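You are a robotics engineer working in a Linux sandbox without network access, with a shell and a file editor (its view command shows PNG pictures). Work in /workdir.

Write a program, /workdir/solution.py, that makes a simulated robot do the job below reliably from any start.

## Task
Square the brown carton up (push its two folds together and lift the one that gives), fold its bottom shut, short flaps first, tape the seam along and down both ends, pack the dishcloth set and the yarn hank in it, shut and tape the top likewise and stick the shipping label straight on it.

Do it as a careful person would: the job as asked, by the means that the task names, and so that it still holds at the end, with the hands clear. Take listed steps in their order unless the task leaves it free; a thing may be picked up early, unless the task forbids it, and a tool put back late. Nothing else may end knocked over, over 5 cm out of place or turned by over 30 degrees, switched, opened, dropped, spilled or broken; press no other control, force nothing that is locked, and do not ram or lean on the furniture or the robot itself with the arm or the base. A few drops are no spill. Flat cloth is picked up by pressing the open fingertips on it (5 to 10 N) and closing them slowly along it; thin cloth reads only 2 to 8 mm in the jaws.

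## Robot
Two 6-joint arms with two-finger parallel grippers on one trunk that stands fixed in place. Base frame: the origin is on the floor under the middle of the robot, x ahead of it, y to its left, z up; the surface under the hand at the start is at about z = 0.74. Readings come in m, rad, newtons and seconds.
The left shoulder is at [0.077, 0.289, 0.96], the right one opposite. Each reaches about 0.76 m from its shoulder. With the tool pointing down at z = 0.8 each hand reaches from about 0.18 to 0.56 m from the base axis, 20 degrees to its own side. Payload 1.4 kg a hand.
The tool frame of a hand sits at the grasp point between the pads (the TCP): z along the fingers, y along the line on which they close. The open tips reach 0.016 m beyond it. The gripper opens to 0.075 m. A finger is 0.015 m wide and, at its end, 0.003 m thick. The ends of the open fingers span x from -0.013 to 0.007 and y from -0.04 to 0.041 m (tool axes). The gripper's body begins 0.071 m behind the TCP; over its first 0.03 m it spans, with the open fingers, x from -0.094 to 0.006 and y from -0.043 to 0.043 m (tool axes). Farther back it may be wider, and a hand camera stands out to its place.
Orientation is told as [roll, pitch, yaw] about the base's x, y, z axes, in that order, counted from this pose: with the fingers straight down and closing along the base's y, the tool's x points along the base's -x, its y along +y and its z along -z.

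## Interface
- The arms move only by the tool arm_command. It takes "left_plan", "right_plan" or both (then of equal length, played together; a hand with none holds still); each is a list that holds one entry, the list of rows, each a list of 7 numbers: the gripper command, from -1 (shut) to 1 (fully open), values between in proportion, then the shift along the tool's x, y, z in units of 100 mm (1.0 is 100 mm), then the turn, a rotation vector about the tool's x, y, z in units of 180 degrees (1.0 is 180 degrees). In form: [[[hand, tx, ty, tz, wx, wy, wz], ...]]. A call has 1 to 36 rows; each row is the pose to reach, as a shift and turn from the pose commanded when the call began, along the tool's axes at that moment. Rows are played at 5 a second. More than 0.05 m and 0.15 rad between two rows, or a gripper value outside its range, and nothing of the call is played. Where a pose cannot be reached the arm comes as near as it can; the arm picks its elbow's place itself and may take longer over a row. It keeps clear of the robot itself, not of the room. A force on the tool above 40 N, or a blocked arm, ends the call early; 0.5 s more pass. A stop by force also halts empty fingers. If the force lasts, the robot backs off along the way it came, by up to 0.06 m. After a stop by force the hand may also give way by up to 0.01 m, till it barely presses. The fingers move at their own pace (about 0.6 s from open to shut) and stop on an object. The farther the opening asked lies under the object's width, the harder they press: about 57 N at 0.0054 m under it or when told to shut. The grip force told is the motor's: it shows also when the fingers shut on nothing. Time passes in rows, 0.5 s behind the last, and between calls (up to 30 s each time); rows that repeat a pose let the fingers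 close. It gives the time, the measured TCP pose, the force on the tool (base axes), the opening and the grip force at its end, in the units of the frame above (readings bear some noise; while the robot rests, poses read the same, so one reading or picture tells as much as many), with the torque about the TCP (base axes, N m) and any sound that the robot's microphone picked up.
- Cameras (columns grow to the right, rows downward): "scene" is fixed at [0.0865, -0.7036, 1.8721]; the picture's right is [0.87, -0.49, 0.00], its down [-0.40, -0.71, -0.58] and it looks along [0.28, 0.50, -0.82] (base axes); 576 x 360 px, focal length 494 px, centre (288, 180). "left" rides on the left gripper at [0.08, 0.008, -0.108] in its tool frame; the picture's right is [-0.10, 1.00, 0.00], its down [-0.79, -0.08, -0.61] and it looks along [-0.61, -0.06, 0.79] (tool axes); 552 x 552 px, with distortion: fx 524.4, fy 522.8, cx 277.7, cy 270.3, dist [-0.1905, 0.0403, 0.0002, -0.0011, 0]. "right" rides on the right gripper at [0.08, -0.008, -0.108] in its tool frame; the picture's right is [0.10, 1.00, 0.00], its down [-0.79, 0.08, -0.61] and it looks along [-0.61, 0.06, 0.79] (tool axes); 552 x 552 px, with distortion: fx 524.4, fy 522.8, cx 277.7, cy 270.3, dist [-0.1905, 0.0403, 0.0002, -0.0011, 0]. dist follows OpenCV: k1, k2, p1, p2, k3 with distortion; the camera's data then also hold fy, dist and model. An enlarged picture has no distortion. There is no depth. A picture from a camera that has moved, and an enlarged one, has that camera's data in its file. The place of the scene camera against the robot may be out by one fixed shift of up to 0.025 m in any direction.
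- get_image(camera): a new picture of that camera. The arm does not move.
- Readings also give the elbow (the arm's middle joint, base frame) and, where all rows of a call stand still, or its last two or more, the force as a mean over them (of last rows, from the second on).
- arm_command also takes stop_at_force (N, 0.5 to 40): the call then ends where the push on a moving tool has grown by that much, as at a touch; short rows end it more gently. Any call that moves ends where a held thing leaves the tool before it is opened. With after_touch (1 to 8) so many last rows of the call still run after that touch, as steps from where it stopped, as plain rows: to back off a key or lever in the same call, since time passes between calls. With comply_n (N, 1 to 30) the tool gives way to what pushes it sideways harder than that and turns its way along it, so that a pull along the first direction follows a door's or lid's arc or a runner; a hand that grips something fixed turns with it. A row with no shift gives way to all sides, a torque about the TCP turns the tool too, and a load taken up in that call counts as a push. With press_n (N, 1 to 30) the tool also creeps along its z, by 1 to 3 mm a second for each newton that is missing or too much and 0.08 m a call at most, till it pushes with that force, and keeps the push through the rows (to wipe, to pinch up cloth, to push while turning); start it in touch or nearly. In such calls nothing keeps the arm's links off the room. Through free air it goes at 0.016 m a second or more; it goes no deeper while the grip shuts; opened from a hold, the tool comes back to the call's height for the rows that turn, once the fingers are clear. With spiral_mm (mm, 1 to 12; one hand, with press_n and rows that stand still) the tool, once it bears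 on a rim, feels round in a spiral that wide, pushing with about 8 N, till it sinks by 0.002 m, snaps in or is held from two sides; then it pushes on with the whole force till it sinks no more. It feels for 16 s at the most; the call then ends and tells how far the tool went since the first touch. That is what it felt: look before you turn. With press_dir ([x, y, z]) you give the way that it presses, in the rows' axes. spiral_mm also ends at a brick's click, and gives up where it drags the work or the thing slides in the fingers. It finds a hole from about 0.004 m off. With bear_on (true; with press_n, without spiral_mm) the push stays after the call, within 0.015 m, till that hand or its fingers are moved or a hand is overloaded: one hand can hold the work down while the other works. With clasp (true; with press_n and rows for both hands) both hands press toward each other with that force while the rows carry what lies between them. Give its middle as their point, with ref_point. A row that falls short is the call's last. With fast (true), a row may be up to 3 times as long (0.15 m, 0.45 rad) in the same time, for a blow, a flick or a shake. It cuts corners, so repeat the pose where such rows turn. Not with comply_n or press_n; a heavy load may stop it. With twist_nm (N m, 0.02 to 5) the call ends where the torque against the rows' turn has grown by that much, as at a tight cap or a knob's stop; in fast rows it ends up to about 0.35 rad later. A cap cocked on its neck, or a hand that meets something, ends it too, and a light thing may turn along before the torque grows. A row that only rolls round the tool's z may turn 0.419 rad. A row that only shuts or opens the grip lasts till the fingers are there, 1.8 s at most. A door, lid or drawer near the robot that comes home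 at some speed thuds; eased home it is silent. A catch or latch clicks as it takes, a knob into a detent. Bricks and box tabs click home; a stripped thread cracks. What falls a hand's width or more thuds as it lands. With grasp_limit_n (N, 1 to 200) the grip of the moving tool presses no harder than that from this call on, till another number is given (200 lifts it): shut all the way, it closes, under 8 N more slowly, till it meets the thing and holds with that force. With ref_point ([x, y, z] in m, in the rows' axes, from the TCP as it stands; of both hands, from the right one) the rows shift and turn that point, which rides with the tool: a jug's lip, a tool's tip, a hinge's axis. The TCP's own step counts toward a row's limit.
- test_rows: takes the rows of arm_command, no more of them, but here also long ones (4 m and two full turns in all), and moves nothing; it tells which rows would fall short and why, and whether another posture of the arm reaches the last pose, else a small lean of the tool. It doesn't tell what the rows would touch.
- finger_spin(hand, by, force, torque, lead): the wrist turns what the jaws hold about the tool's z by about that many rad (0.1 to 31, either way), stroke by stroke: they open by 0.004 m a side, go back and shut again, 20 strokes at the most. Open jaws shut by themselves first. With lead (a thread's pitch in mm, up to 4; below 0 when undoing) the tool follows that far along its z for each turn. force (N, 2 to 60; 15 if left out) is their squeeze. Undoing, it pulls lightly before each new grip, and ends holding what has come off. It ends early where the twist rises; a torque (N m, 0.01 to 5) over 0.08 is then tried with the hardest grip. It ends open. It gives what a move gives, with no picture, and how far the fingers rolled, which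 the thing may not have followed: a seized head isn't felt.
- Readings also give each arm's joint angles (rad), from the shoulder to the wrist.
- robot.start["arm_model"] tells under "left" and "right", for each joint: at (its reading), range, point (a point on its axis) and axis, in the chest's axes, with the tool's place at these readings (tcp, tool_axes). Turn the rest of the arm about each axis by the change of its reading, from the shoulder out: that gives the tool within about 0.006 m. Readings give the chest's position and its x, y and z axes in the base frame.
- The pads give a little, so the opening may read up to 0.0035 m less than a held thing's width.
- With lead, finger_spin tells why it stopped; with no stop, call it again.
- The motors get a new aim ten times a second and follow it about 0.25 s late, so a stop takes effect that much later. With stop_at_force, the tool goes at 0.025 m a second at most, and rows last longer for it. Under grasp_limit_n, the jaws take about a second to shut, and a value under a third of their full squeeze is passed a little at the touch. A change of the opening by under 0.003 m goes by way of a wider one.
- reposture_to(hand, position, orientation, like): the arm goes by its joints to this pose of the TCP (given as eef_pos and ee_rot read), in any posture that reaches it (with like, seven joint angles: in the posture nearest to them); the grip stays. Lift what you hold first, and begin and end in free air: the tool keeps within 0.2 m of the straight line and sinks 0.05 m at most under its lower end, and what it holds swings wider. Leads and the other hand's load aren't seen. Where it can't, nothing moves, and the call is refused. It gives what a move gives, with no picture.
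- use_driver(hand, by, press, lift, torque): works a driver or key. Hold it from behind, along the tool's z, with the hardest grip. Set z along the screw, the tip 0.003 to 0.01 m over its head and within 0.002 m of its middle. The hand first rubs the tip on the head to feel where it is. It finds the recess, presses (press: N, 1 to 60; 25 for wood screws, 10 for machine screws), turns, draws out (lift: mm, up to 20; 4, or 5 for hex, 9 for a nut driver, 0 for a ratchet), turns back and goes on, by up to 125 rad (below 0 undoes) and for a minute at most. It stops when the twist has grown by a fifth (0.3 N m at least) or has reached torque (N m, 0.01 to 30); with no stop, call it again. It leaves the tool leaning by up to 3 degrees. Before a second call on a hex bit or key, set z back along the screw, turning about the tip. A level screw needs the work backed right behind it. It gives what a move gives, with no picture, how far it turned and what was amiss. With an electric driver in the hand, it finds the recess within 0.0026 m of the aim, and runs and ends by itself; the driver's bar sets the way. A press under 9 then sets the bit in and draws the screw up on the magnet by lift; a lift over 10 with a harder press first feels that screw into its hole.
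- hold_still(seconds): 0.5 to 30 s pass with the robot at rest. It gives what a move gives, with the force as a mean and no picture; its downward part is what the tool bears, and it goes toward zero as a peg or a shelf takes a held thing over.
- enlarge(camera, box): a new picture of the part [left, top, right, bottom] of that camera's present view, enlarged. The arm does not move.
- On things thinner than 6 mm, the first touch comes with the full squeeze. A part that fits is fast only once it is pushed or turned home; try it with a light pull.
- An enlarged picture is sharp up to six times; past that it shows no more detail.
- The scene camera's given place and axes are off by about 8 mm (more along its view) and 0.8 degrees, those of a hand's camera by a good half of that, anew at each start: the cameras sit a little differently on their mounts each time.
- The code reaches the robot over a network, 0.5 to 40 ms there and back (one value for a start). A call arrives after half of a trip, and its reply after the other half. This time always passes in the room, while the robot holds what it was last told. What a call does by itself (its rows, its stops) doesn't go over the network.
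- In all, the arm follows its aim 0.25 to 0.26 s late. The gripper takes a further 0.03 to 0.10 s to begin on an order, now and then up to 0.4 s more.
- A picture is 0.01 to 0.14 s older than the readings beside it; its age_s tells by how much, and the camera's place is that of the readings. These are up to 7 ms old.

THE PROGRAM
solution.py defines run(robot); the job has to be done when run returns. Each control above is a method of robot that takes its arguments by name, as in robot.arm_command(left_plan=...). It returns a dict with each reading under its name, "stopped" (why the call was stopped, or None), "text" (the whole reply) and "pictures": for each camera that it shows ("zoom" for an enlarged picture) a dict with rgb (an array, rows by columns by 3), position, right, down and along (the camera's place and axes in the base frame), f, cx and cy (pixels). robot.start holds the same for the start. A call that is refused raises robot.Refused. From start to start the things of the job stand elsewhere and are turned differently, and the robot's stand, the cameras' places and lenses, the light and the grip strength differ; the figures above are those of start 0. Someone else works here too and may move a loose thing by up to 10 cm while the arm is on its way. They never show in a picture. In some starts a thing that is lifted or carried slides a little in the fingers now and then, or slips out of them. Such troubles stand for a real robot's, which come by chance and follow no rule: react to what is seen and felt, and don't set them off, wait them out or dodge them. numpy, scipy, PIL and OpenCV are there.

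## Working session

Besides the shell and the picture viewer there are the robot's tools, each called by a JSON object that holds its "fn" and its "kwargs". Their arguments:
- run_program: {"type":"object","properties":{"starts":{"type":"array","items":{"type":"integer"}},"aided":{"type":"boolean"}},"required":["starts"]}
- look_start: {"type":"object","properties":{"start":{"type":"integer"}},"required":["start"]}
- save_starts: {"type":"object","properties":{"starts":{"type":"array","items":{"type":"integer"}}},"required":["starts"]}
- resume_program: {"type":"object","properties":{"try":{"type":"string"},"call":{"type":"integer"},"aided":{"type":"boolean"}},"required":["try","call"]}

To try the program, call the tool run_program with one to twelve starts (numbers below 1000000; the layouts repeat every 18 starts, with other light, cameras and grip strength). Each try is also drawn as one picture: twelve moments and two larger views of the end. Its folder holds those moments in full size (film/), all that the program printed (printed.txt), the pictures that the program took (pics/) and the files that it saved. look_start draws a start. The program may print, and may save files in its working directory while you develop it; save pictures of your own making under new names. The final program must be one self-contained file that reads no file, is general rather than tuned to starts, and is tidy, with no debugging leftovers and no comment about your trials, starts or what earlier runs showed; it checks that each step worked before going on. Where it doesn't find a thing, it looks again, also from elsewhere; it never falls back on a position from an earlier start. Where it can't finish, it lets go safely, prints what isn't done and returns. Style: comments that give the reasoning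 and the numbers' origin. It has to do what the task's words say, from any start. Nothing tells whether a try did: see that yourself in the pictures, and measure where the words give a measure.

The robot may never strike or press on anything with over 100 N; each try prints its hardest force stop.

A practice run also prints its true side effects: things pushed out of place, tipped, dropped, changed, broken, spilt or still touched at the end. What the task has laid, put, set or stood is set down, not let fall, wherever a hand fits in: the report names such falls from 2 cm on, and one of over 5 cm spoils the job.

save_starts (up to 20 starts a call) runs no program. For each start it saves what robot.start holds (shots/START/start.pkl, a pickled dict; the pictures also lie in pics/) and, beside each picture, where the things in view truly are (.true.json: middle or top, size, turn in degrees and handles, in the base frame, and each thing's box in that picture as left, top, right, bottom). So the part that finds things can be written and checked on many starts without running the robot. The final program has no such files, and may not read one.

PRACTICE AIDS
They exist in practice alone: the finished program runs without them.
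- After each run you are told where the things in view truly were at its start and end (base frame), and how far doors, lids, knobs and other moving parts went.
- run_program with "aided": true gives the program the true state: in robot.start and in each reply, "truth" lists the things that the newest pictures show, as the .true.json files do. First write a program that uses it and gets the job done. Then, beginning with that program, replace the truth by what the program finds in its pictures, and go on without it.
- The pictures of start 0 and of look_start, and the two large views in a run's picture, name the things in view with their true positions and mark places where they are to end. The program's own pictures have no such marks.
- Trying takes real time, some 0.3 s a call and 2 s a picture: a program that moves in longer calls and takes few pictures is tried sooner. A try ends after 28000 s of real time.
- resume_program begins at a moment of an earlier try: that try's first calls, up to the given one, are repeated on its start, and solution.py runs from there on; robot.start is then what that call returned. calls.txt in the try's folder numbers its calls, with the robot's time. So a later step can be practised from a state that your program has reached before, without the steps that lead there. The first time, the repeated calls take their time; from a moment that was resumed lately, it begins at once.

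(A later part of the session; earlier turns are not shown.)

{"fn": "run_program", "kwargs": {"starts": [39,55,54,56,57,58,59,61,62,63,64,65]}}

```text
start 39: the program ran to its end; ended at 1185 s after 529 calls; force stops 0; side effects: none; picture: runs/074_start39/film.png
truly, at the start (base frame, m): brown carton middle [0.244, -0.016, 0.742], turned -86.0 degrees; dishcloth set middle [0.229, 0.252, 0.765], turned -49.0 degrees; brown carton inside top [0.2, -0.019, 0.818], turned -86.0 degrees; yarn hank middle [0.458, 0.224, 0.766], turned -104.0 degrees; shipping label middle [0.435, -0.453, 0.815], turned -80.0 degrees; brown carton left wall middle [0.242, 0.019, 0.748], turned to 2.0 degrees (shut 90.0, open 0.0); brown carton left top flap middle [0.327, 0.024, 0.748], turned to 0.0 degrees (shut 90.0, open 0.0); brown carton right top flap middle [0.341, -0.195, 0.744], turned to -0.0 degrees (shut 90.0, open 0.0); brown carton left bottom flap middle [0.157, 0.014, 0.748], turned to 0.0 degrees (shut 90.0, open 0.0); brown carton right wall middle [0.256, -0.201, 0.744], turned to 2.0 degrees (shut 90.0, open 0.0); brown carton front top flap middle [0.333, -0.011, 0.742], turned to 0.0 degrees (shut 90.0, open 0.0); red tape gun middle [0.275, -0.448, 0.769], turned -79.0 degrees; brown carton back top flap middle [0.342, -0.16, 0.751], turned to 0.0 degrees (shut 90.0, open 0.0); brown carton back wall middle [0.254, -0.166, 0.751], turned to 178.0 degrees (shut 90.0, open 0.0); brown carton right bottom flap middle [0.171, -0.206, 0.744], turned to -0.0 degrees (shut 90.0, open 0.0); label feeder middle [0.46, -0.448, 0.777], turned -80.0 degrees
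truly, at the end (base frame, m): brown carton middle [0.494, -0.033, 0.792], turned -93.0 degrees; shipping label middle [0.399, -0.026, 0.845], turned -5.0 degrees; brown carton right top flap middle [0.414, -0.103, 0.839], turned to 89.8 degrees (shut 90.0, open 0.0); brown carton left top flap middle [0.421, 0.044, 0.839], turned to 89.8 degrees (shut 90.0, open 0.0); brown carton right wall middle [0.412, -0.141, 0.792], turned to 89.8 degrees (shut 90.0, open 0.0); brown carton back top flap middle [0.379, -0.027, 0.843], turned to 90.1 degrees (shut 90.0, open 0.0); brown carton left wall middle [0.423, 0.083, 0.792], turned to 89.8 degrees (shut 90.0, open 0.0); brown carton front top flap middle [0.456, -0.031, 0.843], turned to 90.1 degrees (shut 90.0, open 0.0); brown carton back wall middle [0.341, -0.025, 0.792], turned to 90.2 degrees (shut 90.0, open 0.0); brown carton right bottom flap middle [0.414, -0.103, 0.745], turned to 89.7 degrees (shut 90.0, open 0.0); label feeder middle [0.46, -0.449, 0.777], turned -80.0 degrees; red tape gun middle [0.288, -0.449, 0.769], turned -79.0 degrees; carton leaflet middle [0.698, -0.094, 0.873], turned -89.0 degrees
truly, parts that move: brown carton left wall turns from 90 (shut) to 0 (open) degrees: 2 at the start, 2 to 135 on the way, 89.8 at the end; brown carton left top flap turns from 90 (shut) to 0 (open) degrees: 0 at the start, 0 to 115.5 on the way, 89.8 at the end; brown carton right top flap turns from 90 (shut) to 0 (open) degrees: -0 at the start, -0.4 to 107.7 on the way, 89.8 at the end; brown carton left bottom flap turns from 90 (shut) to 0 (open) degrees: 0 at the start, 0 to 114.9 on the way, 89.7 at the end; brown carton right wall turns from 90 (shut) to 0 (open) degrees: 2 at the start, 2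 to 135 on the way, 89.8 at the end; brown carton front top flap turns from 90 (shut) to 0 (open) degrees: 0 at the start, -4.7 to 90.3 on the way, 90.1 at the end; brown carton back top flap turns from 90 (shut) to 0 (open) degrees: 0 at the start, -2.9 to 90.3 on the way, 90.1 at the end; brown carton back wall turns from 90 (shut) to 0 (open) degrees: 178 at the start, 45 to 178 on the way, 90.2 at the end
Setback: the carton has been moved

start 55: the program ran to its end; ended at 1074 s after 498 calls; force stops 0; side effects: none; picture: runs/074_start55/film.png
truly, at the start (base frame, m): brown carton middle [0.451, -0.059, 0.742], turned -63.0 degrees; dishcloth set middle [0.436, 0.224, 0.765], turned 95.0 degrees; brown carton inside top [0.411, -0.079, 0.818], turned -63.0 degrees; yarn hank middle [0.662, 0.212, 0.766], turned 168.0 degrees; shipping label middle [0.571, -0.477, 0.815], turned -57.0 degrees; brown carton left bottom flap middle [0.359, -0.067, 0.748], turned to 0.0 degrees (shut 90.0, open 0.0); brown carton front bottom flap middle [0.372, -0.1, 0.742], turned to 0.0 degrees (shut 90.0, open 0.0); brown carton back bottom flap middle [0.441, -0.233, 0.751], turned to 0.0 degrees (shut 90.0, open 0.0); brown carton left wall middle [0.434, -0.028, 0.748], turned to 2.0 degrees (shut 90.0, open 0.0); brown carton right bottom flap middle [0.46, -0.262, 0.744], turned to -0.0 degrees (shut 90.0, open 0.0); brown carton back wall middle [0.52, -0.192, 0.751], turned to 178.0 degrees (shut 90.0, open 0.0); brown carton left top flap middle [0.51, 0.011, 0.748], turned to 0.0 degrees (shut 90.0, open 0.0); brown carton front top flap middle [0.53, -0.018, 0.742], turned to 0.0 degrees (shut 90.0, open 0.0); brown carton back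 top flap middle [0.598, -0.151, 0.751], turned to 0.0 degrees (shut 90.0, open 0.0); red tape gun middle [0.391, -0.496, 0.769], turned -82.0 degrees
truly, at the end (base frame, m): brown carton middle [0.497, -0.018, 0.792], turned -93.0 degrees; shipping label middle [0.402, -0.013, 0.845], turned -5.0 degrees; brown carton right top flap middle [0.416, -0.087, 0.839], turned to 89.9 degrees (shut 90.0, open 0.0); brown carton left top flap middle [0.424, 0.06, 0.839], turned to 89.9 degrees (shut 90.0, open 0.0); brown carton back top flap middle [0.381, -0.012, 0.843], turned to 90.2 degrees (shut 90.0, open 0.0); brown carton right wall middle [0.414, -0.126, 0.792], turned to 89.9 degrees (shut 90.0, open 0.0); brown carton left wall middle [0.426, 0.098, 0.792], turned to 89.9 degrees (shut 90.0, open 0.0); brown carton front top flap middle [0.459, -0.016, 0.843], turned to 90.1 degrees (shut 90.0, open 0.0); brown carton back wall middle [0.343, -0.01, 0.792], turned to 90.1 degrees (shut 90.0, open 0.0); brown carton right bottom flap middle [0.416, -0.087, 0.745], turned to 89.7 degrees (shut 90.0, open 0.0); red tape gun middle [0.391, -0.495, 0.769], turned -81.0 degrees
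truly, parts that move: brown carton left bottom flap turns from 90 (shut) to 0 (open) degrees: 0 at the start, 0 to 114.9 on the way, 89.7 at the end; brown carton front bottom flap turns from 90 (shut) to 0 (open) degrees: 0 at the start, -1 to 90.3 on the way, 90 at the end; brown carton back bottom flap turns from 90 (shut) to 0 (open) degrees: 0 at the start, 0 to 90.3 on the way, 90 at the end; brown carton left wall turns from 90 (shut) to 0 (open) degrees: 2 at the start, 2 to 135 on the way, 89.9 at the end; brown carton right bottom flap turns from 90 (shut) to 0 (open) degrees: -0 at the start, -0 to 111.6 on the way, 89.7 at the end; brown carton back wall turns from 90 (shut) to 0 (open) degrees: 178 at the start, 45 to 178 on the way, 90.1 at the end; brown carton left top flap turns from 90 (shut) to 0 (open) degrees: 0 at the start, 0 to 115.5 on the way, 89.9 at the end; brown carton front top flap turns from 90 (shut) to 0 (open) degrees: 0 at the start, -3.8 to 90.3 on the way, 90.1 at the end

start 54: the program ran to its end; ended at 495 s after 276 calls; force stops 0; side effects: parcel back is still touched; picture: runs/074_start54/film.png
truly, at the start (base frame, m): brown carton middle [0.488, -0.075, 0.742], turned -70.0 degrees; dishcloth set middle [0.402, 0.171, 0.765], turned -100.0 degrees; brown carton inside top [0.446, -0.09, 0.818], turned -70.0 degrees; yarn hank middle [0.6, 0.201, 0.766], turned -78.0 degrees; shipping label middle [0.603, -0.386, 0.815], turned -78.0 degrees; brown carton front bottom flap middle [0.404, -0.104, 0.742], turned to 0.0 degrees (shut 90.0, open 0.0); brown carton left bottom flap middle [0.396, -0.07, 0.748], turned to 0.0 degrees (shut 90.0, open 0.0); brown carton back bottom flap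 middle [0.454, -0.246, 0.751], turned to 0.0 degrees (shut 90.0, open 0.0); brown carton left wall middle [0.476, -0.042, 0.748], turned to 2.0 degrees (shut 90.0, open 0.0); brown carton right bottom flap middle [0.47, -0.277, 0.744], turned to -0.0 degrees (shut 90.0, open 0.0); brown carton back wall middle [0.538, -0.216, 0.751], turned to 178.0 degrees (shut 90.0, open 0.0); brown carton left top flap middle [0.556, -0.013, 0.748], turned to 0.0 degrees (shut 90.0, open 0.0); brown carton front top flap middle [0.571, -0.045, 0.742], turned to 0.0 degrees (shut 90.0, open 0.0); brown carton back top flap middle [0.622, -0.186, 0.751], turned to 0.0 degrees (shut 90.0, open 0.0); red tape gun middle [0.419, -0.508, 0.769], turned -74.0 degrees; label feeder middle [0.629, -0.38, 0.777], turned -78.0 degrees
truly, at the end (base frame, m): dishcloth set middle [0.404, 0.399, 0.765], turned -178.0 degrees; yarn hank middle [0.6, 0.201, 0.766], turned -78.0 degrees; shipping label middle [0.603, -0.386, 0.815], turned -78.0 degrees; brown carton left wall middle [0.428, 0.135, 0.748], turned to 2.0 degrees (shut 90.0, open 0.0); brown carton right wall middle [0.433, -0.085, 0.744], turned to 2.0 degrees (shut 90.0, open 0.0); brown carton left bottom flap middle [0.343, 0.134, 0.748], turned to 0.0 degrees (shut 90.0, open 0.0); brown carton left top flap middle [0.513, 0.137, 0.748], turned to 0.0 degrees (shut 90.0, open 0.0); brown carton right bottom flap middle [0.348, -0.087, 0.744], turned to 0.1 degrees (shut 90.0, open 0.0); brown carton back wall middle [0.432, -0.05, 0.751], turned to 178.0 degrees (shut 90.0, open 0.0); brown carton right top flap middle [0.518, -0.083, 0.744], turned to 0.1 degrees (shut 90.0, open 0.0); brown carton front bottom flap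 middle [0.34, 0.098, 0.742], turned to 0.1 degrees (shut 90.0, open 0.0); brown carton back bottom flap middle [0.343, -0.052, 0.751], turned to 0.0 degrees (shut 90.0, open 0.0); brown carton back top flap middle [0.521, -0.048, 0.751], turned to 0.0 degrees (shut 90.0, open 0.0); label feeder middle [0.629, -0.38, 0.777], turned -78.0 degrees; red tape gun middle [0.419, -0.508, 0.769], turned -74.0 degrees; carton leaflet middle [0.845, -0.156, 0.873], turned -92.0 degrees
truly, parts that move: brown carton front bottom flap turns from 90 (shut) to 0 (open) degrees: 0 at the start, 0 to 0.1 on the way, 0.1 at the end; brown carton left bottom flap turns from 90 (shut) to 0 (open) degrees: 0 at the start, 0 to 0 on the way, 0 at the end; brown carton back bottom flap turns from 90 (shut) to 0 (open) degrees: 0 at the start, 0 to 0 on the way, 0 at the end; brown carton left wall turns from 90 (shut) to 0 (open) degrees: 2 at the start, 2 to 2 on the way, 2 at the end; brown carton right bottom flap turns from 90 (shut) to 0 (open) degrees: -0 at the start, -0 to 0.1 on the way, 0.1 at the end; brown carton back wall turns from 90 (shut) to 0 (open) degrees: 178 at the start, 178 to 178 on the way, 178 at the end; brown carton left top flap turns from 90 (shut) to 0 (open) degrees: 0 at the start, 0 to 0 on the way, 0 at the end; brown carton front top flap turns from 90 (shut) to 0 (open) degrees: 0 at the start, 0 to 0 on the way, 0 at the end
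solution.py:1246: RuntimeWarning: divide by zero encountered in divide
  unlike = length((joints[:, None] - chosen) / joints.std(0)).min(1)
solution.py:1246: RuntimeWarning: invalid value encountered in divide
  unlike = length((joints[:, None] - chosen) / joints.std(0)).min(1)
Setback: a finger rode over its fold
Setback: a finger rode over its fold
Setback: a finger rode over its fold
Setback: a finger rode over its fold
Setback: a finger rode over its fold
Setback: a finger rode over its fold

start 56: the program ran to its end; ended at 1037 s after 480 calls; force stops 0; side effects: none; picture: runs/074_start56/film.png
truly, at the start (base frame, m): brown carton middle [0.295, 0.138, 0.742], turned -72.0 degrees; dishcloth set middle [0.302, 0.361, 0.765], turned -144.0 degrees; brown carton inside top [0.253, 0.124, 0.818], turned -72.0 degrees; yarn hank middle [0.493, 0.282, 0.766], turned -100.0 degrees; shipping label middle [0.472, -0.368, 0.815], turned -78.0 degrees; brown carton back bottom flap middle [0.257, -0.032, 0.751], turned to 0.0 degrees (shut 90.0, open 0.0); brown carton back wall middle [0.341, -0.005, 0.751], turned to 178.0 degrees (shut 90.0, open 0.0); brown carton back top flap middle [0.426, 0.022, 0.751], turned to 0.0 degrees (shut 90.0, open 0.0); brown carton front bottom flap middle [0.211, 0.11, 0.742], turned to 0.0 degrees (shut 90.0, open 0.0); brown carton left bottom flap middle [0.204, 0.145, 0.748], turned to 0.0 degrees (shut 90.0, open 0.0); brown carton left top flap middle [0.365, 0.197, 0.748], turned to 0.0 degrees (shut 90.0, open 0.0); brown carton left wall middle [0.284, 0.171, 0.748], turned to 2.0 degrees (shut 90.0, open 0.0); brown carton front top flap middle [0.38, 0.165, 0.742], turned to 0.0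 degrees (shut 90.0, open 0.0); pattern card middle [0.688, 0.41, 0.88], turned -90.0 degrees; label feeder middle [0.498, -0.362, 0.777], turned -78.0 degrees; carton leaflet middle [0.7, -0.049, 0.873], turned -88.0 degrees
truly, at the end (base frame, m): brown carton middle [0.492, -0.026, 0.792], turned -95.0 degrees; shipping label middle [0.392, -0.022, 0.845], turned -5.0 degrees; brown carton left top flap middle [0.422, 0.055, 0.839], turned to 89.9 degrees (shut 90.0, open 0.0); brown carton back top flap middle [0.377, -0.015, 0.843], turned to 90.2 degrees (shut 90.0, open 0.0); brown carton left wall middle [0.425, 0.093, 0.792], turned to 89.9 degrees (shut 90.0, open 0.0); brown carton right top flap middle [0.408, -0.092, 0.839], turned to 89.9 degrees (shut 90.0, open 0.0); brown carton front top flap middle [0.454, -0.022, 0.843], turned to 90.1 degrees (shut 90.0, open 0.0); brown carton right wall middle [0.405, -0.13, 0.792], turned to 89.9 degrees (shut 90.0, open 0.0); brown carton back wall middle [0.339, -0.012, 0.792], turned to 90.1 degrees (shut 90.0, open 0.0); label feeder middle [0.498, -0.362, 0.777], turned -78.0 degrees; red tape gun middle [0.271, -0.434, 0.769], turned -84.0 degrees
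truly, parts that move: brown carton back bottom flap turns from 90 (shut) to 0 (open) degrees: 0 at the start, 0 to 90 on the way, 90 at the end; brown carton back wall turns from 90 (shut) to 0 (open) degrees: 178 at the start, 45 to 178 on the way, 90.1 at the end; brown carton back top flap turns from 90 (shut) to 0 (open) degrees: 0 at the start, -3.2 to 90.3 on the way, 90.2 at the end; brown carton front bottom flap turns from 90 (shut) to 0 (open) degrees: 0 at the start, 0 to 90.3 on the way, 90 at the end; brown carton left bottom flap turns from 90 (shut) to 0 (open) degrees: 0 at the start, 0 to 116.1 on the way, 89.7 at the end; brown carton left top flap turns from 90 (shut) to 0 (open) degrees: 0 at the start, 0 to 117.9 on the way, 89.9 at the end; brown carton left wall turns from 90 (shut) to 0 (open) degrees: 2 at the start, 2 to 135 on the way, 89.9 at the end; brown carton front top flap turns from 90 (shut) to 0 (open) degrees: 0 at the start, -4.8 to 90.3 on the way, 90.1 at the end

start 57: the program ran to its end; ended at 1105 s after 498 calls; force stops 0; side effects: none; picture: runs/074_start57/film.png
truly, at the start (base frame, m): brown carton middle [0.244, -0.016, 0.742], turned -86.0 degrees; dishcloth set middle [0.229, 0.252, 0.765], turned -49.0 degrees; brown carton inside top [0.2, -0.019, 0.818], turned -86.0 degrees; yarn hank middle [0.458, 0.224, 0.766], turned -104.0 degrees; shipping label middle [0.435, -0.453, 0.815], turned -80.0 degrees; brown carton left top flap middle [0.327, 0.024, 0.748], turned to 0.0 degrees (shut 90.0, open 0.0); brown carton right top flap middle [0.341, -0.195, 0.744], turned to -0.0 degrees (shut 90.0, open 0.0); brown carton right wall middle [0.256, -0.201, 0.744], turned to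 2.0 degrees (shut 90.0, open 0.0); brown carton left wall middle [0.242, 0.019, 0.748], turned to 2.0 degrees (shut 90.0, open 0.0); brown carton back top flap middle [0.342, -0.16, 0.751], turned to 0.0 degrees (shut 90.0, open 0.0); brown carton back wall middle [0.254, -0.166, 0.751], turned to 178.0 degrees (shut 90.0, open 0.0); brown carton front top flap middle [0.333, -0.011, 0.742], turned to 0.0 degrees (shut 90.0, open 0.0); red tape gun middle [0.275, -0.448, 0.769], turned -79.0 degrees; label feeder middle [0.46, -0.448, 0.777], turned -80.0 degrees; brown carton left bottom flap middle [0.157, 0.014, 0.748], turned to 0.0 degrees (shut 90.0, open 0.0); brown carton back bottom flap middle [0.165, -0.171, 0.751], turned to 0.0 degrees (shut 90.0, open 0.0)
truly, at the end (base frame, m): brown carton middle [0.503, -0.023, 0.792], turned -92.0 degrees; shipping label middle [0.402, -0.018, 0.845], turned -2.0 degrees; brown carton left top flap middle [0.428, 0.053, 0.839], turned to 89.9 degrees (shut 90.0, open 0.0); brown carton back top flap middle [0.387, -0.02, 0.843], turned to 90.2 degrees (shut 90.0, open 0.0); brown carton left wall middle [0.429, 0.091, 0.792], turned to 89.8 degrees (shut 90.0, open 0.0); brown carton front top flap middle [0.465, -0.022, 0.843], turned to 90.1 degrees (shut 90.0, open 0.0); brown carton right top flap middle [0.424, -0.095, 0.839], turned to 89.9 degrees (shut 90.0, open 0.0); brown carton back wall middle [0.349, -0.019, 0.792], turned to 90.2 degrees (shut 90.0, open 0.0); brown carton right wall middle [0.423, -0.133, 0.792], turned to 89.8 degrees (shut 90.0, open 0.0); label feeder middle [0.46, -0.449, 0.777], turned -80.0 degrees; red tape gun middle [0.288, -0.459, 0.769], turned -78.0 degrees
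truly, parts that move: brown carton left top flap turns from 90 (shut) to 0 (open) degrees: 0 at the start, 0 to 117.5 on the way, 89.9 at the end; brown carton right top flap turns from 90 (shut) to 0 (open) degrees: -0 at the start, -0 to 110.2 on the way, 89.9 at the end; brown carton right wall turns from 90 (shut) to 0 (open) degrees: 2 at the start, 2 to 135 on the way, 89.8 at the end; brown carton left wall turns from 90 (shut) to 0 (open) degrees: 2 at the start, 2 to 135 on the way, 89.8 at the end; brown carton back top flap turns from 90 (shut) to 0 (open) degrees: 0 at the start, -0.8 to 90.3 on the way, 90.2 at the end; brown carton back wall turns from 90 (shut) to 0 (open) degrees: 178 at the start, 45 to 178 on the way, 90.2 at the end; brown carton front top flap turns from 90 (shut) to 0 (open) degrees: 0 at the start, -3.5 to 90.3 on the way, 90.1 at the end; brown carton left bottom flap turns from 90 (shut) to 0 (open) degrees: 0 at the start, 0 to 117.3 on the way, 89.7 at the end

start 58: the program ran to its end; ended at 1160 s after 519 calls; force stops 0; side effects: none; picture: runs/074_start58/film.png
truly, at the start (base frame, m): brown carton middle [0.463, 0.165, 0.742], turned -90.0 degrees; dishcloth set middle [0.412, 0.483, 0.765], turned -130.0 degrees; brown carton inside top [0.418, 0.165, 0.818], turned -90.0 degrees; yarn hank middle [0.565, 0.487, 0.766], turned -111.0 degrees; shipping label middle [0.588, -0.26, 0.815], turned -90.0 degrees; brown carton back bottom flap middle [0.374, 0.015, 0.751], turned to 0.0 degrees (shut 90.0, open 0.0); brown carton back wall middle [0.463, 0.015, 0.751], turned to 178.0 degrees (shut 90.0, open 0.0); brown carton front bottom flap middle [0.374, 0.165, 0.742], turned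 to 0.0 degrees (shut 90.0, open 0.0); brown carton left bottom flap middle [0.378, 0.2, 0.748], turned to 0.0 degrees (shut 90.0, open 0.0); brown carton back top flap middle [0.552, 0.015, 0.751], turned to 0.0 degrees (shut 90.0, open 0.0); brown carton left wall middle [0.463, 0.2, 0.748], turned to 2.0 degrees (shut 90.0, open 0.0); red tape gun middle [0.397, -0.284, 0.769], turned -80.0 degrees; brown carton left top flap middle [0.548, 0.2, 0.748], turned to 0.0 degrees (shut 90.0, open 0.0)
truly, at the end (base frame, m): brown carton middle [0.511, 0.017, 0.792], turned -90.0 degrees; shipping label middle [0.408, 0.013, 0.845], turned 0.0 degrees; brown carton left top flap middle [0.434, 0.09, 0.839], turned to 89.9 degrees (shut 90.0, open 0.0); brown carton back top flap middle [0.395, 0.016, 0.843], turned to 90.2 degrees (shut 90.0, open 0.0); brown carton left wall middle [0.433, 0.128, 0.792], turned to 89.8 degrees (shut 90.0, open 0.0); brown carton front top flap middle [0.473, 0.017, 0.843], turned to 90.2 degrees (shut 90.0, open 0.0); brown carton back wall middle [0.357, 0.015, 0.792], turned to 90.2 degrees (shut 90.0, open 0.0); brown carton right top flap middle [0.435, -0.058, 0.839], turned to 89.9 degrees (shut 90.0, open 0.0); brown carton right wall middle [0.435, -0.096, 0.792], turned to 89.8 degrees (shut 90.0, open 0.0)
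truly, parts that move: brown carton back bottom flap turns from 90 (shut) to 0 (open) degrees: 0 at the start, 0 to 90.3 on the way, 90 at the end; brown carton back wall turns from 90 (shut) to 0 (open) degrees: 178 at the start, 45 to 178 on the way, 90.2 at the end; brown carton front bottom flap turns from 90 (shut) to 0 (open) degrees: 0 at the start, -0.7 to 90.3 on the way, 90 at the end; brown carton left bottom flap turns from 90 (shut) to 0 (open) degrees: 0 at the start, 0 to 116.2 on the way, 89.7 at the end; brown carton back top flap turns from 90 (shut) to 0 (open) degrees: 0 at the start, -1.1 to 90.3 on the way, 90.2 at the end; brown carton left wall turns from 90 (shut) to 0 (open) degrees: 2 at the start, 2 to 135 on the way, 89.8 at the end; brown carton left top flap turns from 90 (shut) to 0 (open) degrees: 0 at the start, 0 to 118.2 on the way, 89.9 at the end; brown carton right bottom flap turns from 90 (shut) to 0 (open) degrees: -0 at the start, -0 to 111.1 on the way, 89.7 at the end

start 59: the program ran to its end; ended at 1113 s after 493 calls; force stops 0; side effects: none; picture: runs/074_start59/film.png
truly, at the start (base frame, m): brown carton middle [0.413, 0.165, 0.742], turned -90.0 degrees; dishcloth set middle [0.332, 0.506, 0.765], turned -108.0 degrees; brown carton inside top [0.368, 0.165, 0.818], turned -90.0 degrees; yarn hank middle [0.62, 0.214, 0.766], turned 124.0 degrees; shipping label middle [0.538, -0.26, 0.815], turned -90.0 degrees; brown carton back bottom flap middle [0.324, 0.015, 0.751], turned to 0.0 degrees (shut 90.0, open 0.0); brown carton right bottom flap middle [0.328, -0.02, 0.744], turned to -0.0 degrees (shut 90.0, open 0.0); brown carton back wall middle [0.413, 0.015, 0.751],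 turned to 178.0 degrees (shut 90.0, open 0.0); brown carton right wall middle [0.413, -0.02, 0.744], turned to 2.0 degrees (shut 90.0, open 0.0); brown carton front bottom flap middle [0.324, 0.165, 0.742], turned to 0.0 degrees (shut 90.0, open 0.0); brown carton left bottom flap middle [0.328, 0.2, 0.748], turned to 0.0 degrees (shut 90.0, open 0.0); brown carton left wall middle [0.413, 0.2, 0.748], turned to 2.0 degrees (shut 90.0, open 0.0); brown carton back top flap middle [0.502, 0.015, 0.751], turned to 0.0 degrees (shut 90.0, open 0.0); brown carton left top flap middle [0.498, 0.2, 0.748], turned to 0.0 degrees (shut 90.0, open 0.0); brown carton front top flap middle [0.502, 0.165, 0.742], turned to 0.0 degrees (shut 90.0, open 0.0); red tape gun middle [0.347, -0.284, 0.769], turned -80.0 degrees
truly, at the end (base frame, m): brown carton middle [0.497, -0.015, 0.792], turned -93.0 degrees; shipping label middle [0.399, -0.011, 0.845], turned -4.0 degrees; brown carton left top flap middle [0.424, 0.063, 0.839], turned to 89.9 degrees (shut 90.0, open 0.0); brown carton back top flap middle [0.381, -0.009, 0.843], turned to 90.2 degrees (shut 90.0, open 0.0); brown carton left wall middle [0.426, 0.101, 0.792], turned to 89.9 degrees (shut 90.0, open 0.0); brown carton front top flap middle [0.459, -0.013, 0.843], turned to 90.2 degrees (shut 90.0, open 0.0); brown carton back wall middle [0.343, -0.007, 0.792], turned to 90.1 degrees (shut 90.0, open 0.0); brown carton right top flap middle [0.416, -0.084, 0.839], turned to 89.9 degrees (shut 90.0, open 0.0); brown carton right wall middle [0.414, -0.123, 0.792], turned to 89.9 degrees (shut 90.0, open 0.0)
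truly, parts that move: brown carton back bottom flap turns from 90 (shut) to 0 (open) degrees: 0 at the start, 0 to 90.3 on the way, 90 at the end; brown carton right bottom flap turns from 90 (shut) to 0 (open) degrees: -0 at the start, -0 to 112.6 on the way, 89.7 at the end; brown carton back wall turns from 90 (shut) to 0 (open) degrees: 178 at the start, 45 to 178 on the way, 90.1 at the end; brown carton right wall turns from 90 (shut) to 0 (open) degrees: 2 at the start, 2 to 135 on the way, 89.9 at the end; brown carton front bottom flap turns from 90 (shut) to 0 (open) degrees: 0 at the start, -0.3 to 90.3 on the way, 90 at the end; brown carton left bottom flap turns from 90 (shut) to 0 (open) degrees: 0 at the start, 0 to 118 on the way, 89.7 at the end; brown carton left wall turns from 90 (shut) to 0 (open) degrees: 2 at the start, 2 to 135 on the way, 89.9 at the end; brown carton back top flap turns from 90 (shut) to 0 (open) degrees: 0 at the start, -2.4 to 90.3 on the way, 90.2 at the end

start 61: the program ran to its end; ended at 1123 s after 508 calls; force stops 0; side effects: none; picture: runs/074_start61/film.png
truly, at the start (base frame, m): brown carton middle [0.452, 0.047, 0.742], turned -98.0 degrees; dishcloth set middle [0.335, 0.306, 0.765], turned 99.0 degrees; brown carton inside top [0.408, 0.053, 0.819], turned -98.0 degrees; yarn hank middle [0.547, 0.298, 0.766], turned -123.0 degrees; shipping label middle [0.554, -0.345, 0.815], turned -73.0 degrees; brown carton back bottom flap middle [0.343, -0.089, 0.751], turned to 0.0 degrees (shut 90.0, open 0.0); brown carton left bottom flap middle [0.373, 0.094, 0.749], turned to 0.0 degrees (shut 90.0, open 0.0); brown carton right bottom flap middle [0.342, -0.124, 0.744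], turned to -0.0 degrees (shut 90.0, open 0.0); brown carton front bottom flap middle [0.365, 0.06, 0.742], turned to 0.0 degrees (shut 90.0, open 0.0); brown carton left wall middle [0.457, 0.082, 0.749], turned to 2.0 degrees (shut 90.0, open 0.0); brown carton back wall middle [0.431, -0.101, 0.751], turned to 178.0 degrees (shut 90.0, open 0.0); brown carton right wall middle [0.426, -0.136, 0.744], turned to 2.0 degrees (shut 90.0, open 0.0); brown carton left top flap middle [0.542, 0.07, 0.749], turned to 0.0 degrees (shut 90.0, open 0.0); brown carton back top flap middle [0.519, -0.114, 0.751], turned to 0.0 degrees (shut 90.0, open 0.0); brown carton front top flap middle [0.54, 0.034, 0.742], turned to 0.0 degrees (shut 90.0, open 0.0); brown carton right top flap middle [0.51, -0.148, 0.744], turned to -0.0 degrees (shut 90.0, open 0.0)
truly, at the end (base frame, m): brown carton middle [0.501, -0.022, 0.792], turned -92.0 degrees; shipping label middle [0.402, -0.019, 0.845], turned -3.0 degrees; brown carton left top flap middle [0.427, 0.055, 0.839], turned to 89.9 degrees (shut 90.0, open 0.0); brown carton back top flap middle [0.386, -0.018, 0.843], turned to 90.2 degrees (shut 90.0, open 0.0); brown carton left wall middle [0.429, 0.093, 0.792], turned to 89.8 degrees (shut 90.0, open 0.0); brown carton front top flap middle [0.463, -0.02, 0.843], turned to 90.1 degrees (shut 90.0, open 0.0); brown carton back wall middle [0.348, -0.016, 0.792], turned to 90.2 degrees (shut 90.0, open 0.0); brown carton right top flap middle [0.422, -0.093, 0.839], turned to 89.9 degrees (shut 90.0, open 0.0); brown carton right wall middle [0.421, -0.131, 0.792], turned to 89.8 degrees (shut 90.0, open 0.0); brown carton back bottom flap middle [0.386, -0.018, 0.742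], turned to 90.0 degrees (shut 90.0, open 0.0); red tape gun middle [0.409, -0.351, 0.769], turned -92.0 degrees
truly, parts that move: brown carton back bottom flap turns from 90 (shut) to 0 (open) degrees: 0 at the start, 0 to 90.3 on the way, 90 at the end; brown carton left bottom flap turns from 90 (shut) to 0 (open) degrees: 0 at the start, 0 to 116.7 on the way, 89.7 at the end; brown carton right bottom flap turns from 90 (shut) to 0 (open) degrees: -0 at the start, -0 to 109.9 on the way, 89.7 at the end; brown carton front bottom flap turns from 90 (shut) to 0 (open) degrees: 0 at the start, 0 to 90.3 on the way, 90 at the end; brown carton left wall turns from 90 (shut) to 0 (open) degrees: 2 at the start, 2 to 135 on the way, 89.8 at the end; brown carton back wall turns from 90 (shut) to 0 (open) degrees: 178 at the start, 45 to 178 on the way, 90.2 at the end; brown carton right wall turns from 90 (shut) to 0 (open) degrees: 2 at the start, 2 to 135 on the way, 89.8 at the end; brown carton left top flap turns from 90 (shut) to 0 (open) degrees: 0 at the start, 0 to 115.8 on the way, 89.9 at the end

start 62: the program ran to its end; ended at 1154 s after 509 calls; force stops 0; side effects: none; picture: runs/074_start62/film.png
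truly, at the start (base frame, m): brown carton middle [0.404, 0.011, 0.742], turned -95.0 degrees; dishcloth set middle [0.371, 0.301, 0.765], turned 106.0 degrees; brown carton inside top [0.359, 0.015, 0.818], turned -95.0 degrees; yarn hank middle [0.545, 0.319, 0.766], turned 142.0 degrees; shipping label middle [0.522, -0.42, 0.815], turned -108.0 degrees; brown carton back bottom flap middle [0.302, -0.13, 0.751], turned to 0.0 degrees (shut 90.0, open 0.0); brown carton right bottom flap middle [0.303, -0.165, 0.744], turned to -0.0 degrees (shut 90.0, open 0.0); brown carton back wall middle [0.39, -0.138, 0.751], turned to 178.0 degrees (shut 90.0, open 0.0); brown carton right wall middle [0.387, -0.173, 0.744], turned to 2.0 degrees (shut 90.0, open 0.0); brown carton front bottom flap middle [0.315, 0.019, 0.742], turned to 0.0 degrees (shut 90.0, open 0.0); brown carton back top flap middle [0.479, -0.146, 0.751], turned to 0.0 degrees (shut 90.0, open 0.0); brown carton left bottom flap middle [0.322, 0.054, 0.748], turned to 0.0 degrees (shut 90.0, open 0.0); brown carton left wall middle [0.407, 0.046, 0.748], turned to 2.0 degrees (shut 90.0, open 0.0); brown carton front top flap middle [0.492, 0.003, 0.742], turned to 0.0 degrees (shut 90.0, open 0.0); brown carton left top flap middle [0.491, 0.039, 0.748], turned to 0.0 degrees (shut 90.0, open 0.0); carton leaflet middle [0.732, -0.107, 0.873], turned -90.0 degrees
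truly, at the end (base frame, m): brown carton middle [0.494, -0.06, 0.792], turned -119.0 degrees; dishcloth set middle [0.391, -0.003, 0.772], turned 58.0 degrees; shipping label middle [0.405, -0.013, 0.845], turned -29.0 degrees; brown carton left top flap middle [0.463, 0.042, 0.839], turned to 89.8 degrees (shut 90.0, open 0.0); brown carton back top flap middle [0.393, -0.004, 0.843], turned to 90.1 degrees (shut 90.0, open 0.0); brown carton front top flap middle [0.461, -0.042, 0.843], turned to 90.1 degrees (shut 90.0, open 0.0); brown carton left wall middle [0.482, 0.075, 0.792], turned to 89.9 degrees (shut 90.0, open 0.0); brown carton back wall middle [0.36, 0.015, 0.792], turned to 90.1 degrees (shut 90.0, open 0.0); brown carton right top flap middle [0.391, -0.087, 0.839], turned to 89.8 degrees (shut 90.0, open 0.0); brown carton front bottom flap middle [0.461, -0.042, 0.742], turned to 90.0 degrees (shut 90.0, open 0.0); brown carton right wall middle [0.372, -0.12, 0.792], turned to 89.9 degrees (shut 90.0, open 0.0); brown carton right bottom flap middle [0.391, -0.087, 0.745], turned to 89.7 degrees (shut 90.0, open 0.0); carton leaflet middle [0.732, -0.107, 0.873], turned -90.0 degrees
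truly, parts that move: brown carton back bottom flap turns from 90 (shut) to 0 (open) degrees: 0 at the start, 0 to 90.3 on the way, 90 at the end; brown carton right bottom flap turns from 90 (shut) to 0 (open) degrees: -0 at the start, -0 to 109.2 on the way, 89.7 at the end; brown carton back wall turns from 90 (shut) to 0 (open) degrees: 178 at the start, 45 to 178 on the way, 90.1 at the end; brown carton right wall turns from 90 (shut) to 0 (open) degrees: 2 at the start, 2 to 135 on the way, 89.9 at the end; brown carton front bottom flap turns from 90 (shut) to 0 (open) degrees: 0 at the start, 0 to 90.3 on the way, 90 at the end; brown carton back top flap turns from 90 (shut) to 0 (open) degrees: 0 at the start, -2.5 to 90.3 on the way, 90.1 at the end; brown carton left bottom flap turns from 90 (shut) to 0 (open) degrees: 0 at the start, 0 to 116 on the way, 89.7 at the end; brown carton left wall turns from 90 (shut) to 0 (open) degrees: 2 at the start, 2 to 135 on the way, 89.9 at the end

start 63: the program ran to its end; ended at 1157 s after 540 calls; force stops 0; side effects: none; picture: runs/074_start63/film.png
truly, at the start (base frame, m): brown carton middle [0.397, 0.096, 0.742], turned 17.0 degrees; dishcloth set middle [0.369, 0.485, 0.765], turned 158.0 degrees; brown carton inside top [0.411, 0.054, 0.818], turned 17.0 degrees; yarn hank middle [0.605, 0.467, 0.766], turned -172.0 degrees; shipping label middle [0.601, -0.263, 0.815], turned -115.0 degrees; brown carton left bottom flap middle [0.389, 0.005, 0.748], turned to 0.0 degrees (shut 90.0, open 0.0); brown carton left wall middle [0.364, 0.086, 0.748], turned to 2.0 degrees (shut 90.0, open 0.0); brown carton front bottom flap middle [0.424, 0.012, 0.742], turned to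 0.0 degrees (shut 90.0, open 0.0); brown carton left top flap middle [0.339, 0.167, 0.748], turned to 0.0 degrees (shut 90.0, open 0.0); brown carton front top flap middle [0.371, 0.181, 0.742], turned to 0.0 degrees (shut 90.0, open 0.0); brown carton back bottom flap middle [0.567, 0.056, 0.751], turned to 0.0 degrees (shut 90.0, open 0.0); red tape gun middle [0.427, -0.321, 0.769], turned -90.0 degrees; brown carton back wall middle [0.541, 0.141, 0.751], turned to 178.0 degrees (shut 90.0, open 0.0); brown carton back top flap middle [0.515, 0.226, 0.751], turned to 0.0 degrees (shut 90.0, open 0.0)
truly, at the end (base frame, m): brown carton middle [0.489, 0.004, 0.792], turned -117.0 degrees; dishcloth set middle [0.381, 0.052, 0.772], turned 63.0 degrees; shipping label middle [0.399, 0.047, 0.845], turned -25.0 degrees; brown carton right top flap middle [0.388, -0.028, 0.839], turned to 89.9 degrees (shut 90.0, open 0.0); brown carton left top flap middle [0.453, 0.104, 0.839], turned to 89.9 degrees (shut 90.0, open 0.0); brown carton right wall middle [0.37, -0.062, 0.792], turned to 89.9 degrees (shut 90.0, open 0.0); brown carton left wall middle [0.47, 0.138, 0.792], turned to 89.9 degrees (shut 90.0, open 0.0); brown carton back top flap middle [0.386, 0.055, 0.843], turned to 90.2 degrees (shut 90.0, open 0.0); brown carton front top flap middle [0.455, 0.021, 0.843], turned to 90.1 degrees (shut 90.0, open 0.0); red tape gun middle [0.427, -0.318, 0.769], turned -89.0 degrees; brown carton back wall middle [0.352, 0.072, 0.792], turned to 90.1 degrees (shut 90.0, open 0.0)
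truly, parts that move: brown carton left bottom flap turns from 90 (shut) to 0 (open) degrees: 0 at the start, 0 to 113.1 on the way, 89.7 at the end; brown carton left wall turns from 90 (shut) to 0 (open) degrees: 2 at the start, 2 to 135 on the way, 89.9 at the end; brown carton front bottom flap turns from 90 (shut) to 0 (open) degrees: 0 at the start, 0 to 90.3 on the way, 90 at the end; brown carton left top flap turns from 90 (shut) to 0 (open) degrees: 0 at the start, 0 to 116 on the way, 89.9 at the end; brown carton front top flap turns from 90 (shut) to 0 (open) degrees: 0 at the start, -3.1 to 90.3 on the way, 90.1 at the end; brown carton back bottom flap turns from 90 (shut) to 0 (open) degrees: 0 at the start, 0 to 90.3 on the way, 90 at the end; brown carton back wall turns from 90 (shut) to 0 (open) degrees: 178 at the start, 45 to 178 on the way, 90.1 at the end; brown carton back top flap turns from 90 (shut) to 0 (open) degrees: 0 at the start, -2.4 to 90.3 on the way, 90.2 at the end

start 64: the program ran to its end; ended at 1179 s after 527 calls; force stops 0; side effects: none; picture: runs/074_start64/film.png
truly, at the start (base frame, m): brown carton middle [0.413, -0.035, 0.742], turned -90.0 degrees; dishcloth set middle [0.346, 0.227, 0.765], turned -68.0 degrees; brown carton inside top [0.368, -0.035, 0.818], turned -90.0 degrees; yarn hank middle [0.506, 0.326, 0.766], turned -78.0 degrees; shipping label middle [0.538, -0.46, 0.815], turned -90.0 degrees; brown carton left bottom flap middle [0.328, 0.0, 0.748], turned to 0.0 degrees (shut 90.0, open 0.0); brown carton back bottom flap middle [0.324, -0.185, 0.751], turned to 0.0 degrees (shut 90.0, open 0.0); brown carton left wall middle [0.413, 0.0, 0.748], turned to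 2.0 degrees (shut 90.0, open 0.0); brown carton front bottom flap middle [0.324, -0.035, 0.742], turned to 0.0 degrees (shut 90.0, open 0.0); brown carton right bottom flap middle [0.328, -0.22, 0.744], turned to -0.0 degrees (shut 90.0, open 0.0); brown carton back wall middle [0.413, -0.185, 0.751], turned to 178.0 degrees (shut 90.0, open 0.0); brown carton right wall middle [0.413, -0.22, 0.744], turned to 2.0 degrees (shut 90.0, open 0.0); brown carton left top flap middle [0.498, 0.0, 0.748], turned to 0.0 degrees (shut 90.0, open 0.0); brown carton front top flap middle [0.502, -0.035, 0.742], turned to 0.0 degrees (shut 90.0, open 0.0); brown carton back top flap middle [0.502, -0.185, 0.751], turned to 0.0 degrees (shut 90.0, open 0.0); brown carton right top flap middle [0.498, -0.22, 0.744], turned to -0.0 degrees (shut 90.0, open 0.0)
truly, at the end (base frame, m): brown carton middle [0.498, -0.022, 0.792], turned -93.0 degrees; shipping label middle [0.399, -0.018, 0.845], turned -4.0 degrees; brown carton left top flap middle [0.425, 0.056, 0.839], turned to 89.9 degrees (shut 90.0, open 0.0); brown carton back top flap middle [0.383, -0.016, 0.843], turned to 90.2 degrees (shut 90.0, open 0.0); brown carton left wall middle [0.427, 0.094, 0.792], turned to 89.9 degrees (shut 90.0, open 0.0); brown carton front top flap middle [0.46, -0.02, 0.843], turned to 90.1 degrees (shut 90.0, open 0.0); brown carton back wall middle [0.345, -0.014, 0.792], turned to 90.1 degrees (shut 90.0, open 0.0); brown carton right top flap middle [0.418, -0.091, 0.839], turned to 89.9 degrees (shut 90.0, open 0.0); brown carton right wall middle [0.416, -0.13, 0.792], turned to 89.9 degrees (shut 90.0, open 0.0)
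truly, parts that move: brown carton left bottom flap turns from 90 (shut) to 0 (open) degrees: 0 at the start, 0 to 113.9 on the way, 89.7 at the end; brown carton back bottom flap turns from 90 (shut) to 0 (open) degrees: 0 at the start, 0 to 90.3 on the way, 90 at the end; brown carton left wall turns from 90 (shut) to 0 (open) degrees: 2 at the start, 2 to 135 on the way, 89.9 at the end; brown carton front bottom flap turns from 90 (shut) to 0 (open) degrees: 0 at the start, -0.4 to 90.3 on the way, 90 at the end; brown carton right bottom flap turns from 90 (shut) to 0 (open) degrees: -0 at the start, -0 to 110.6 on the way, 89.7 at the end; brown carton back wall turns from 90 (shut) to 0 (open) degrees: 178 at the start, 45 to 178 on the way, 90.1 at the end; brown carton right wall turns from 90 (shut) to 0 (open) degrees: 2 at the start, 2 to 135 on the way, 89.9 at the end; brown carton left top flap turns from 90 (shut) to 0 (open) degrees: 0 at the start, 0 to 116.1 on the way, 89.9 at the end
Setback: the gun has turned in the fingers

start 65: the program ran to its end; ended at 1243 s after 574 calls; force stops 0; side effects: none; picture: runs/074_start65/film.png
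truly, at the start (base frame, m): brown carton middle [0.389, 0.113, 0.742], turned -83.0 degrees; dishcloth set middle [0.468, 0.358, 0.765], turned 38.0 degrees; brown carton inside top [0.344, 0.108, 0.818], turned -83.0 degrees; yarn hank middle [0.617, 0.159, 0.766], turned -98.0 degrees; shipping label middle [0.558, -0.256, 0.815], turned -98.0 degrees; brown carton left bottom flap middle [0.3, 0.138, 0.748], turned to 0.0 degrees (shut 90.0, open 0.0); brown carton back bottom flap middle [0.319, -0.046, 0.751], turned to 0.0 degrees (shut 90.0, open 0.0); brown carton left wall middle [0.384, 0.148, 0.748], turned to 2.0 degrees (shut 90.0, open 0.0); brown carton front bottom flap middle [0.301, 0.102, 0.742], turned to 0.0 degrees (shut 90.0, open 0.0); brown carton back wall middle [0.407, -0.036, 0.751], turned to 178.0 degrees (shut 90.0, open 0.0); brown carton left top flap middle [0.469, 0.158, 0.748], turned to 0.0 degrees (shut 90.0, open 0.0); brown carton front top flap middle [0.477, 0.124, 0.742], turned to 0.0 degrees (shut 90.0, open 0.0); brown carton back top flap middle [0.495, -0.025, 0.751], turned to 0.0 degrees (shut 90.0, open 0.0); red tape gun middle [0.403, -0.376, 0.769], turned -101.0 degrees; label feeder middle [0.584, -0.259, 0.777], turned -98.0 degrees
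truly, at the end (base frame, m): brown carton middle [0.498, -0.016, 0.792], turned -92.0 degrees; shipping label middle [0.402, -0.017, 0.845], turned -2.0 degrees; brown carton right top flap middle [0.419, -0.088, 0.839], turned to 89.9 degrees (shut 90.0, open 0.0); brown carton left top flap middle [0.423, 0.06, 0.839], turned to 89.9 degrees (shut 90.0, open 0.0); brown carton back top flap middle [0.382, -0.013, 0.843], turned to 90.2 degrees (shut 90.0, open 0.0); brown carton front top flap middle [0.459, -0.015, 0.843], turned to 90.1 degrees (shut 90.0, open 0.0); brown carton left wall middle [0.424, 0.098, 0.792], turned to 89.8 degrees (shut 90.0, open 0.0); brown carton right wall middle [0.418, -0.126, 0.792], turned to 89.8 degrees (shut 90.0, open 0.0); brown carton back wall middle [0.344, -0.012, 0.792], turned to 90.2 degrees (shut 90.0, open 0.0); red tape gun middle [0.403, -0.376, 0.769], turned -100.0 degrees; label feeder middle [0.585, -0.259, 0.777], turned -98.0 degrees
truly, parts that move: brown carton left bottom flap turns from 90 (shut) to 0 (open) degrees: 0 at the start, 0 to 117.4 on the way, 89.7 at the end; brown carton back bottom flap turns from 90 (shut) to 0 (open) degrees: 0 at the start, 0 to 90.3 on the way, 90 at the end; brown carton left wall turns from 90 (shut) to 0 (open) degrees: 2 at the start, 2 to 135 on the way, 89.8 at the end; brown carton front bottom flap turns from 90 (shut) to 0 (open) degrees: 0 at the start, 0 to 90.3 on the way, 90 at the end; brown carton back wall turns from 90 (shut) to 0 (open) degrees: 178 at the start, 45 to 178 on the way, 90.2 at the end; brown carton left top flap turns from 90 (shut) to 0 (open) degrees: 0 at the start, -1.5 to 119.4 on the way, 89.9 at the end; brown carton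 front top flap turns from 90 (shut) to 0 (open) degrees: 0 at the start, -3 to 90.3 on the way, 90.1 at the end; brown carton back top flap turns from 90 (shut) to 0 (open) degrees: 0 at the start, -1.5 to 90.3 on the way, 90.2 at the end
Setback: stopped in row 3 (right hand): the arm was blocked (hand on something outside); the commanded pose is now the measured one
Setback: stopped in row 3 (right hand): the arm was blocked (hand on something outside); the commanded pose is now the measured one
Setback: the carton has been moved
```

```bash
cd /workdir && head -48 runs/074_start54/out.txt | cut -c1-200 | sed 's/T wall.*//'; echo; grep -B5 -A1 "SETBACK" runs/074_start65/out.txt | cut -c1-170 | sed 's/T wall.*//'; grep -B1 SETBACK runs/074_start64/out.txt | cut -c1-100
```

```text
[0] == STEP 0 finding the things t 0.0 cpu 1
[3] find carton scene (0.488, -0.069, 19.4) 
[4] edge 0.29 leaflet (0.76, -0.14, 0.0) walls -0.52 0.56
[84] marks [1136, 95, 92, 98, 93, 100, 86, 92, 97, 94, 85, 116, 97, 70, 46, 46, 70, 51, 53, 96, 76]
[84] calcost 217.3424 2.6648 [ 0.314  0.633 -0.055 -1.151 -0.303 -0.84  -0.014  1.046]
[84] cal [ -1.  14.   1.  36. -49.  -1.] [-11.  11.   3.  21. -32. -16.] [ 7. 11. -3.] [2. 1. 7.] [ 2. -0.  1.] [-1. -1. -9.] [10.  3. -2.]
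[85] find carton scene (0.479, -0.071, 20.1) 
[86] find dishcloth set scene (0.394, 0.177, 79.9) None
[87] find dishcloth set scene (0.394, 0.177, 79.9) None
[88] find yarn hank scene (0.591, 0.21, 101.8) None
[89] find yarn hank scene (0.59, 0.207, 101.2) None
[90] find tape gun scene (0.366, -0.422, -76.7) None
[91] find tape gun scene (0.365, -0.421, -77.9) None
[92] find label scene (0.594, -0.383, 11.1) None
[93] find label scene (0.595, -0.384, 11.0) None
[93]  choose peer:1123 l [0.0, 0.0, 0.4] spare 0.33 gap 0.055 robot 0.1s
[96] edge 0.27 leaflet (0.746, -0.141, -5.7) walls -0.52 0.58
[96] spots (0.42, -0.02, -1.5) (0.4, 0.05, 3.7) (0.415, 0.055, 0.0)
[97] == STEP 1 squaring the carton up t 120.9 cpu 17
[97]  choose _best_way:1372 l [0.0, (0.0, 0.0, 180.0)] spare 0.40 gap 0.042 robot 0.1s
[99] find dishcloth set hand (0.389, 0.171, 77.8) None
[100] reach dishcloth set [-0.001 -0.001 -0.   ]
[101] take dishcloth set 0.0545 (0.389, 0.171, 77.8) None
[103] inhand dishcloth set 0.0545
[103]  choose set_down:1470 l [(0.4, 0.4, 0.0)] spare 0.61 gap 0.038 robot 0.1s
[103] shift dishcloth set (0.389, 0.171, 77.8) (0.4, 0.4, 0.0) 0.229
[105] inhand dishcloth set 0.0545
[109] find carton scene (0.478, -0.069, 20.4) 
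[109]  choose slide:1578 l [0.0, 0.13, 35.0] spare 0.87 gap 0.028 robot 0.2s
[110]  choose slide:1578 r [0.0, 0.13, 15.0] spare 0.94 gap 0.035 robot 0.2s
[118] find carton scene (0.428, 0.041, 0.6) 
[118]  choose _stop_left_fold:1612 l [0.0, 50.0] spare 0.66 gap 0.029 table 0.0s
[119]  choose push_folds_together:1622 r [0.0] spare 0.32 gap 0.035 robot 0.0s
[121] confirm 0.98 seen 0.47
[122] table [-0.004  0.112 -0.   ] [-0.002 -0.291  0.001]
[124] sq 2 6 [-0.005  0.101  0.004] [-0.001 -0.24   0.004] 0.2 -0.7  - b
[124] SETBACK square_up:2305>push_folds_together:1646 a finger rode over its fold 
[130] carton (0.431, 0.089, 0.1) tube [4.162] iou 0.963 
[133] find carton scene (0.431, 0.093, 0.2) 
[133]  choose slide:1578 l [0.0, 0.13, 15.0] spare 1.14 gap 0.037 robot 0.2s
[134]  choose slide:1578 r [0.0, 0.13, 15.0] spare 1.11 gap 0.036 robot 0.2s
[142] find carton scene (0.424, 0.071, 0.6) 
[142]  choose _stop_left_fold:1612 l [0.0, 50.0] spare 0.67 gap 0.029 table 0.0s
[143]  choose push_folds_together:1622 r [0.0] spare 0.29 gap 0.033 robot 0.0s
[145] confirm 0.96 seen 0.46
[146] table [-0.004  0.114 -0.002] [-0.001 -0.293  0.001]
[148] sq 2 6 [-0.005  0.101  0.002] [-0.001 -0.239  0.003] 0.8 0.8  - b
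[148] SETBACK square_up:2305>push_folds_together:1646 a finger rode over its fold 

[131] table [-0.005  0.112  0.003] [-0.003 -0.295  0.004]
[133] sq 2 6 [-0.005  0.11   0.003] [-0.    -0.262  0.006] 3.2 -5.4  - b
[134] sq 8 14 [-0.004  0.11   0.002] [-0.003 -0.262  0.012] 12.0 -12.6  - b
[135] sq 20 19 [-0.005  0.109  0.002] [-0.006 -0.256  0.045] 15.3 -14.8  - b
[136] !! mpt:2219>square_up:2305>push_folds_together:1652>squeeze:1638>_run:415 stopped stopped in row 3 (right hand): the arm was blocked (hand on something outside); th
[136] SETBACK square_up:2305>push_folds_together:1652>squeeze:1638 stopped in row 3 (right hand): the arm was blocked (hand on something outside); the commanded pose is n
[143] carton (0.415, 0.119, -0.4) tube [3.352] iou 0.967 
--
[149] table [-0.006  0.111  0.003] [-0.003 -0.295  0.003]
[151] sq 2 6 [-0.005  0.11   0.003] [-0.001 -0.264  0.004] 5.7 -6.0  - b
[152] sq 8 14 [-0.005  0.109  0.002] [-0.001 -0.263  0.015] 12.8 -13.0  - b
[153] sq 20 19 [-0.005  0.109  0.002] [-0.    -0.255  0.049] 17.0 -14.9  - b
[154] !! mpt:2219>square_up:2305>push_folds_together:1652>squeeze:1638>_run:415 stopped stopped in row 3 (right hand): the arm was blocked (hand on something outside); th
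[154] SETBACK square_up:2305>push_folds_together:1652>squeeze:1638 stopped in row 3 (right hand): the arm was blocked (hand on something outside); the commanded pose is n
[161] carton (0.417, 0.124, -0.2) tube [3.646] iou 0.967 
--
[182] carton (0.421, 0.138, 2.7) tube [23.05] iou 0.907 0.907 0.908 0.907 0.879 
[182]  choose _stop_left_fold:1612 l [15.0, 50.0] spare 0.66 gap 0.025 dishcloth set 0.0s
[183]  choose fold_over:1667 r [20.0] spare 0.62 gap 0.022 robot 0.0s
[185] confirm 0.87 seen 0.49
[185] carton (0.377, 0.121, 30.4) noted [] iou 0.952 
[185] SETBACK square_up:2298>fold_over:1674>confirm_carton:1218 the carton has been moved 
[191] carton (0.421, 0.138, 3.0) tube [22.938] iou 0.905 0.905 0.905 0.906 0.874 
[247] seam -0.001 0.016 0.4909
[247] SETBACK tape:2354>lay:1986>off_seam:1980 the gun has turned in the fingers T wall - b[-,-,-,-]
```

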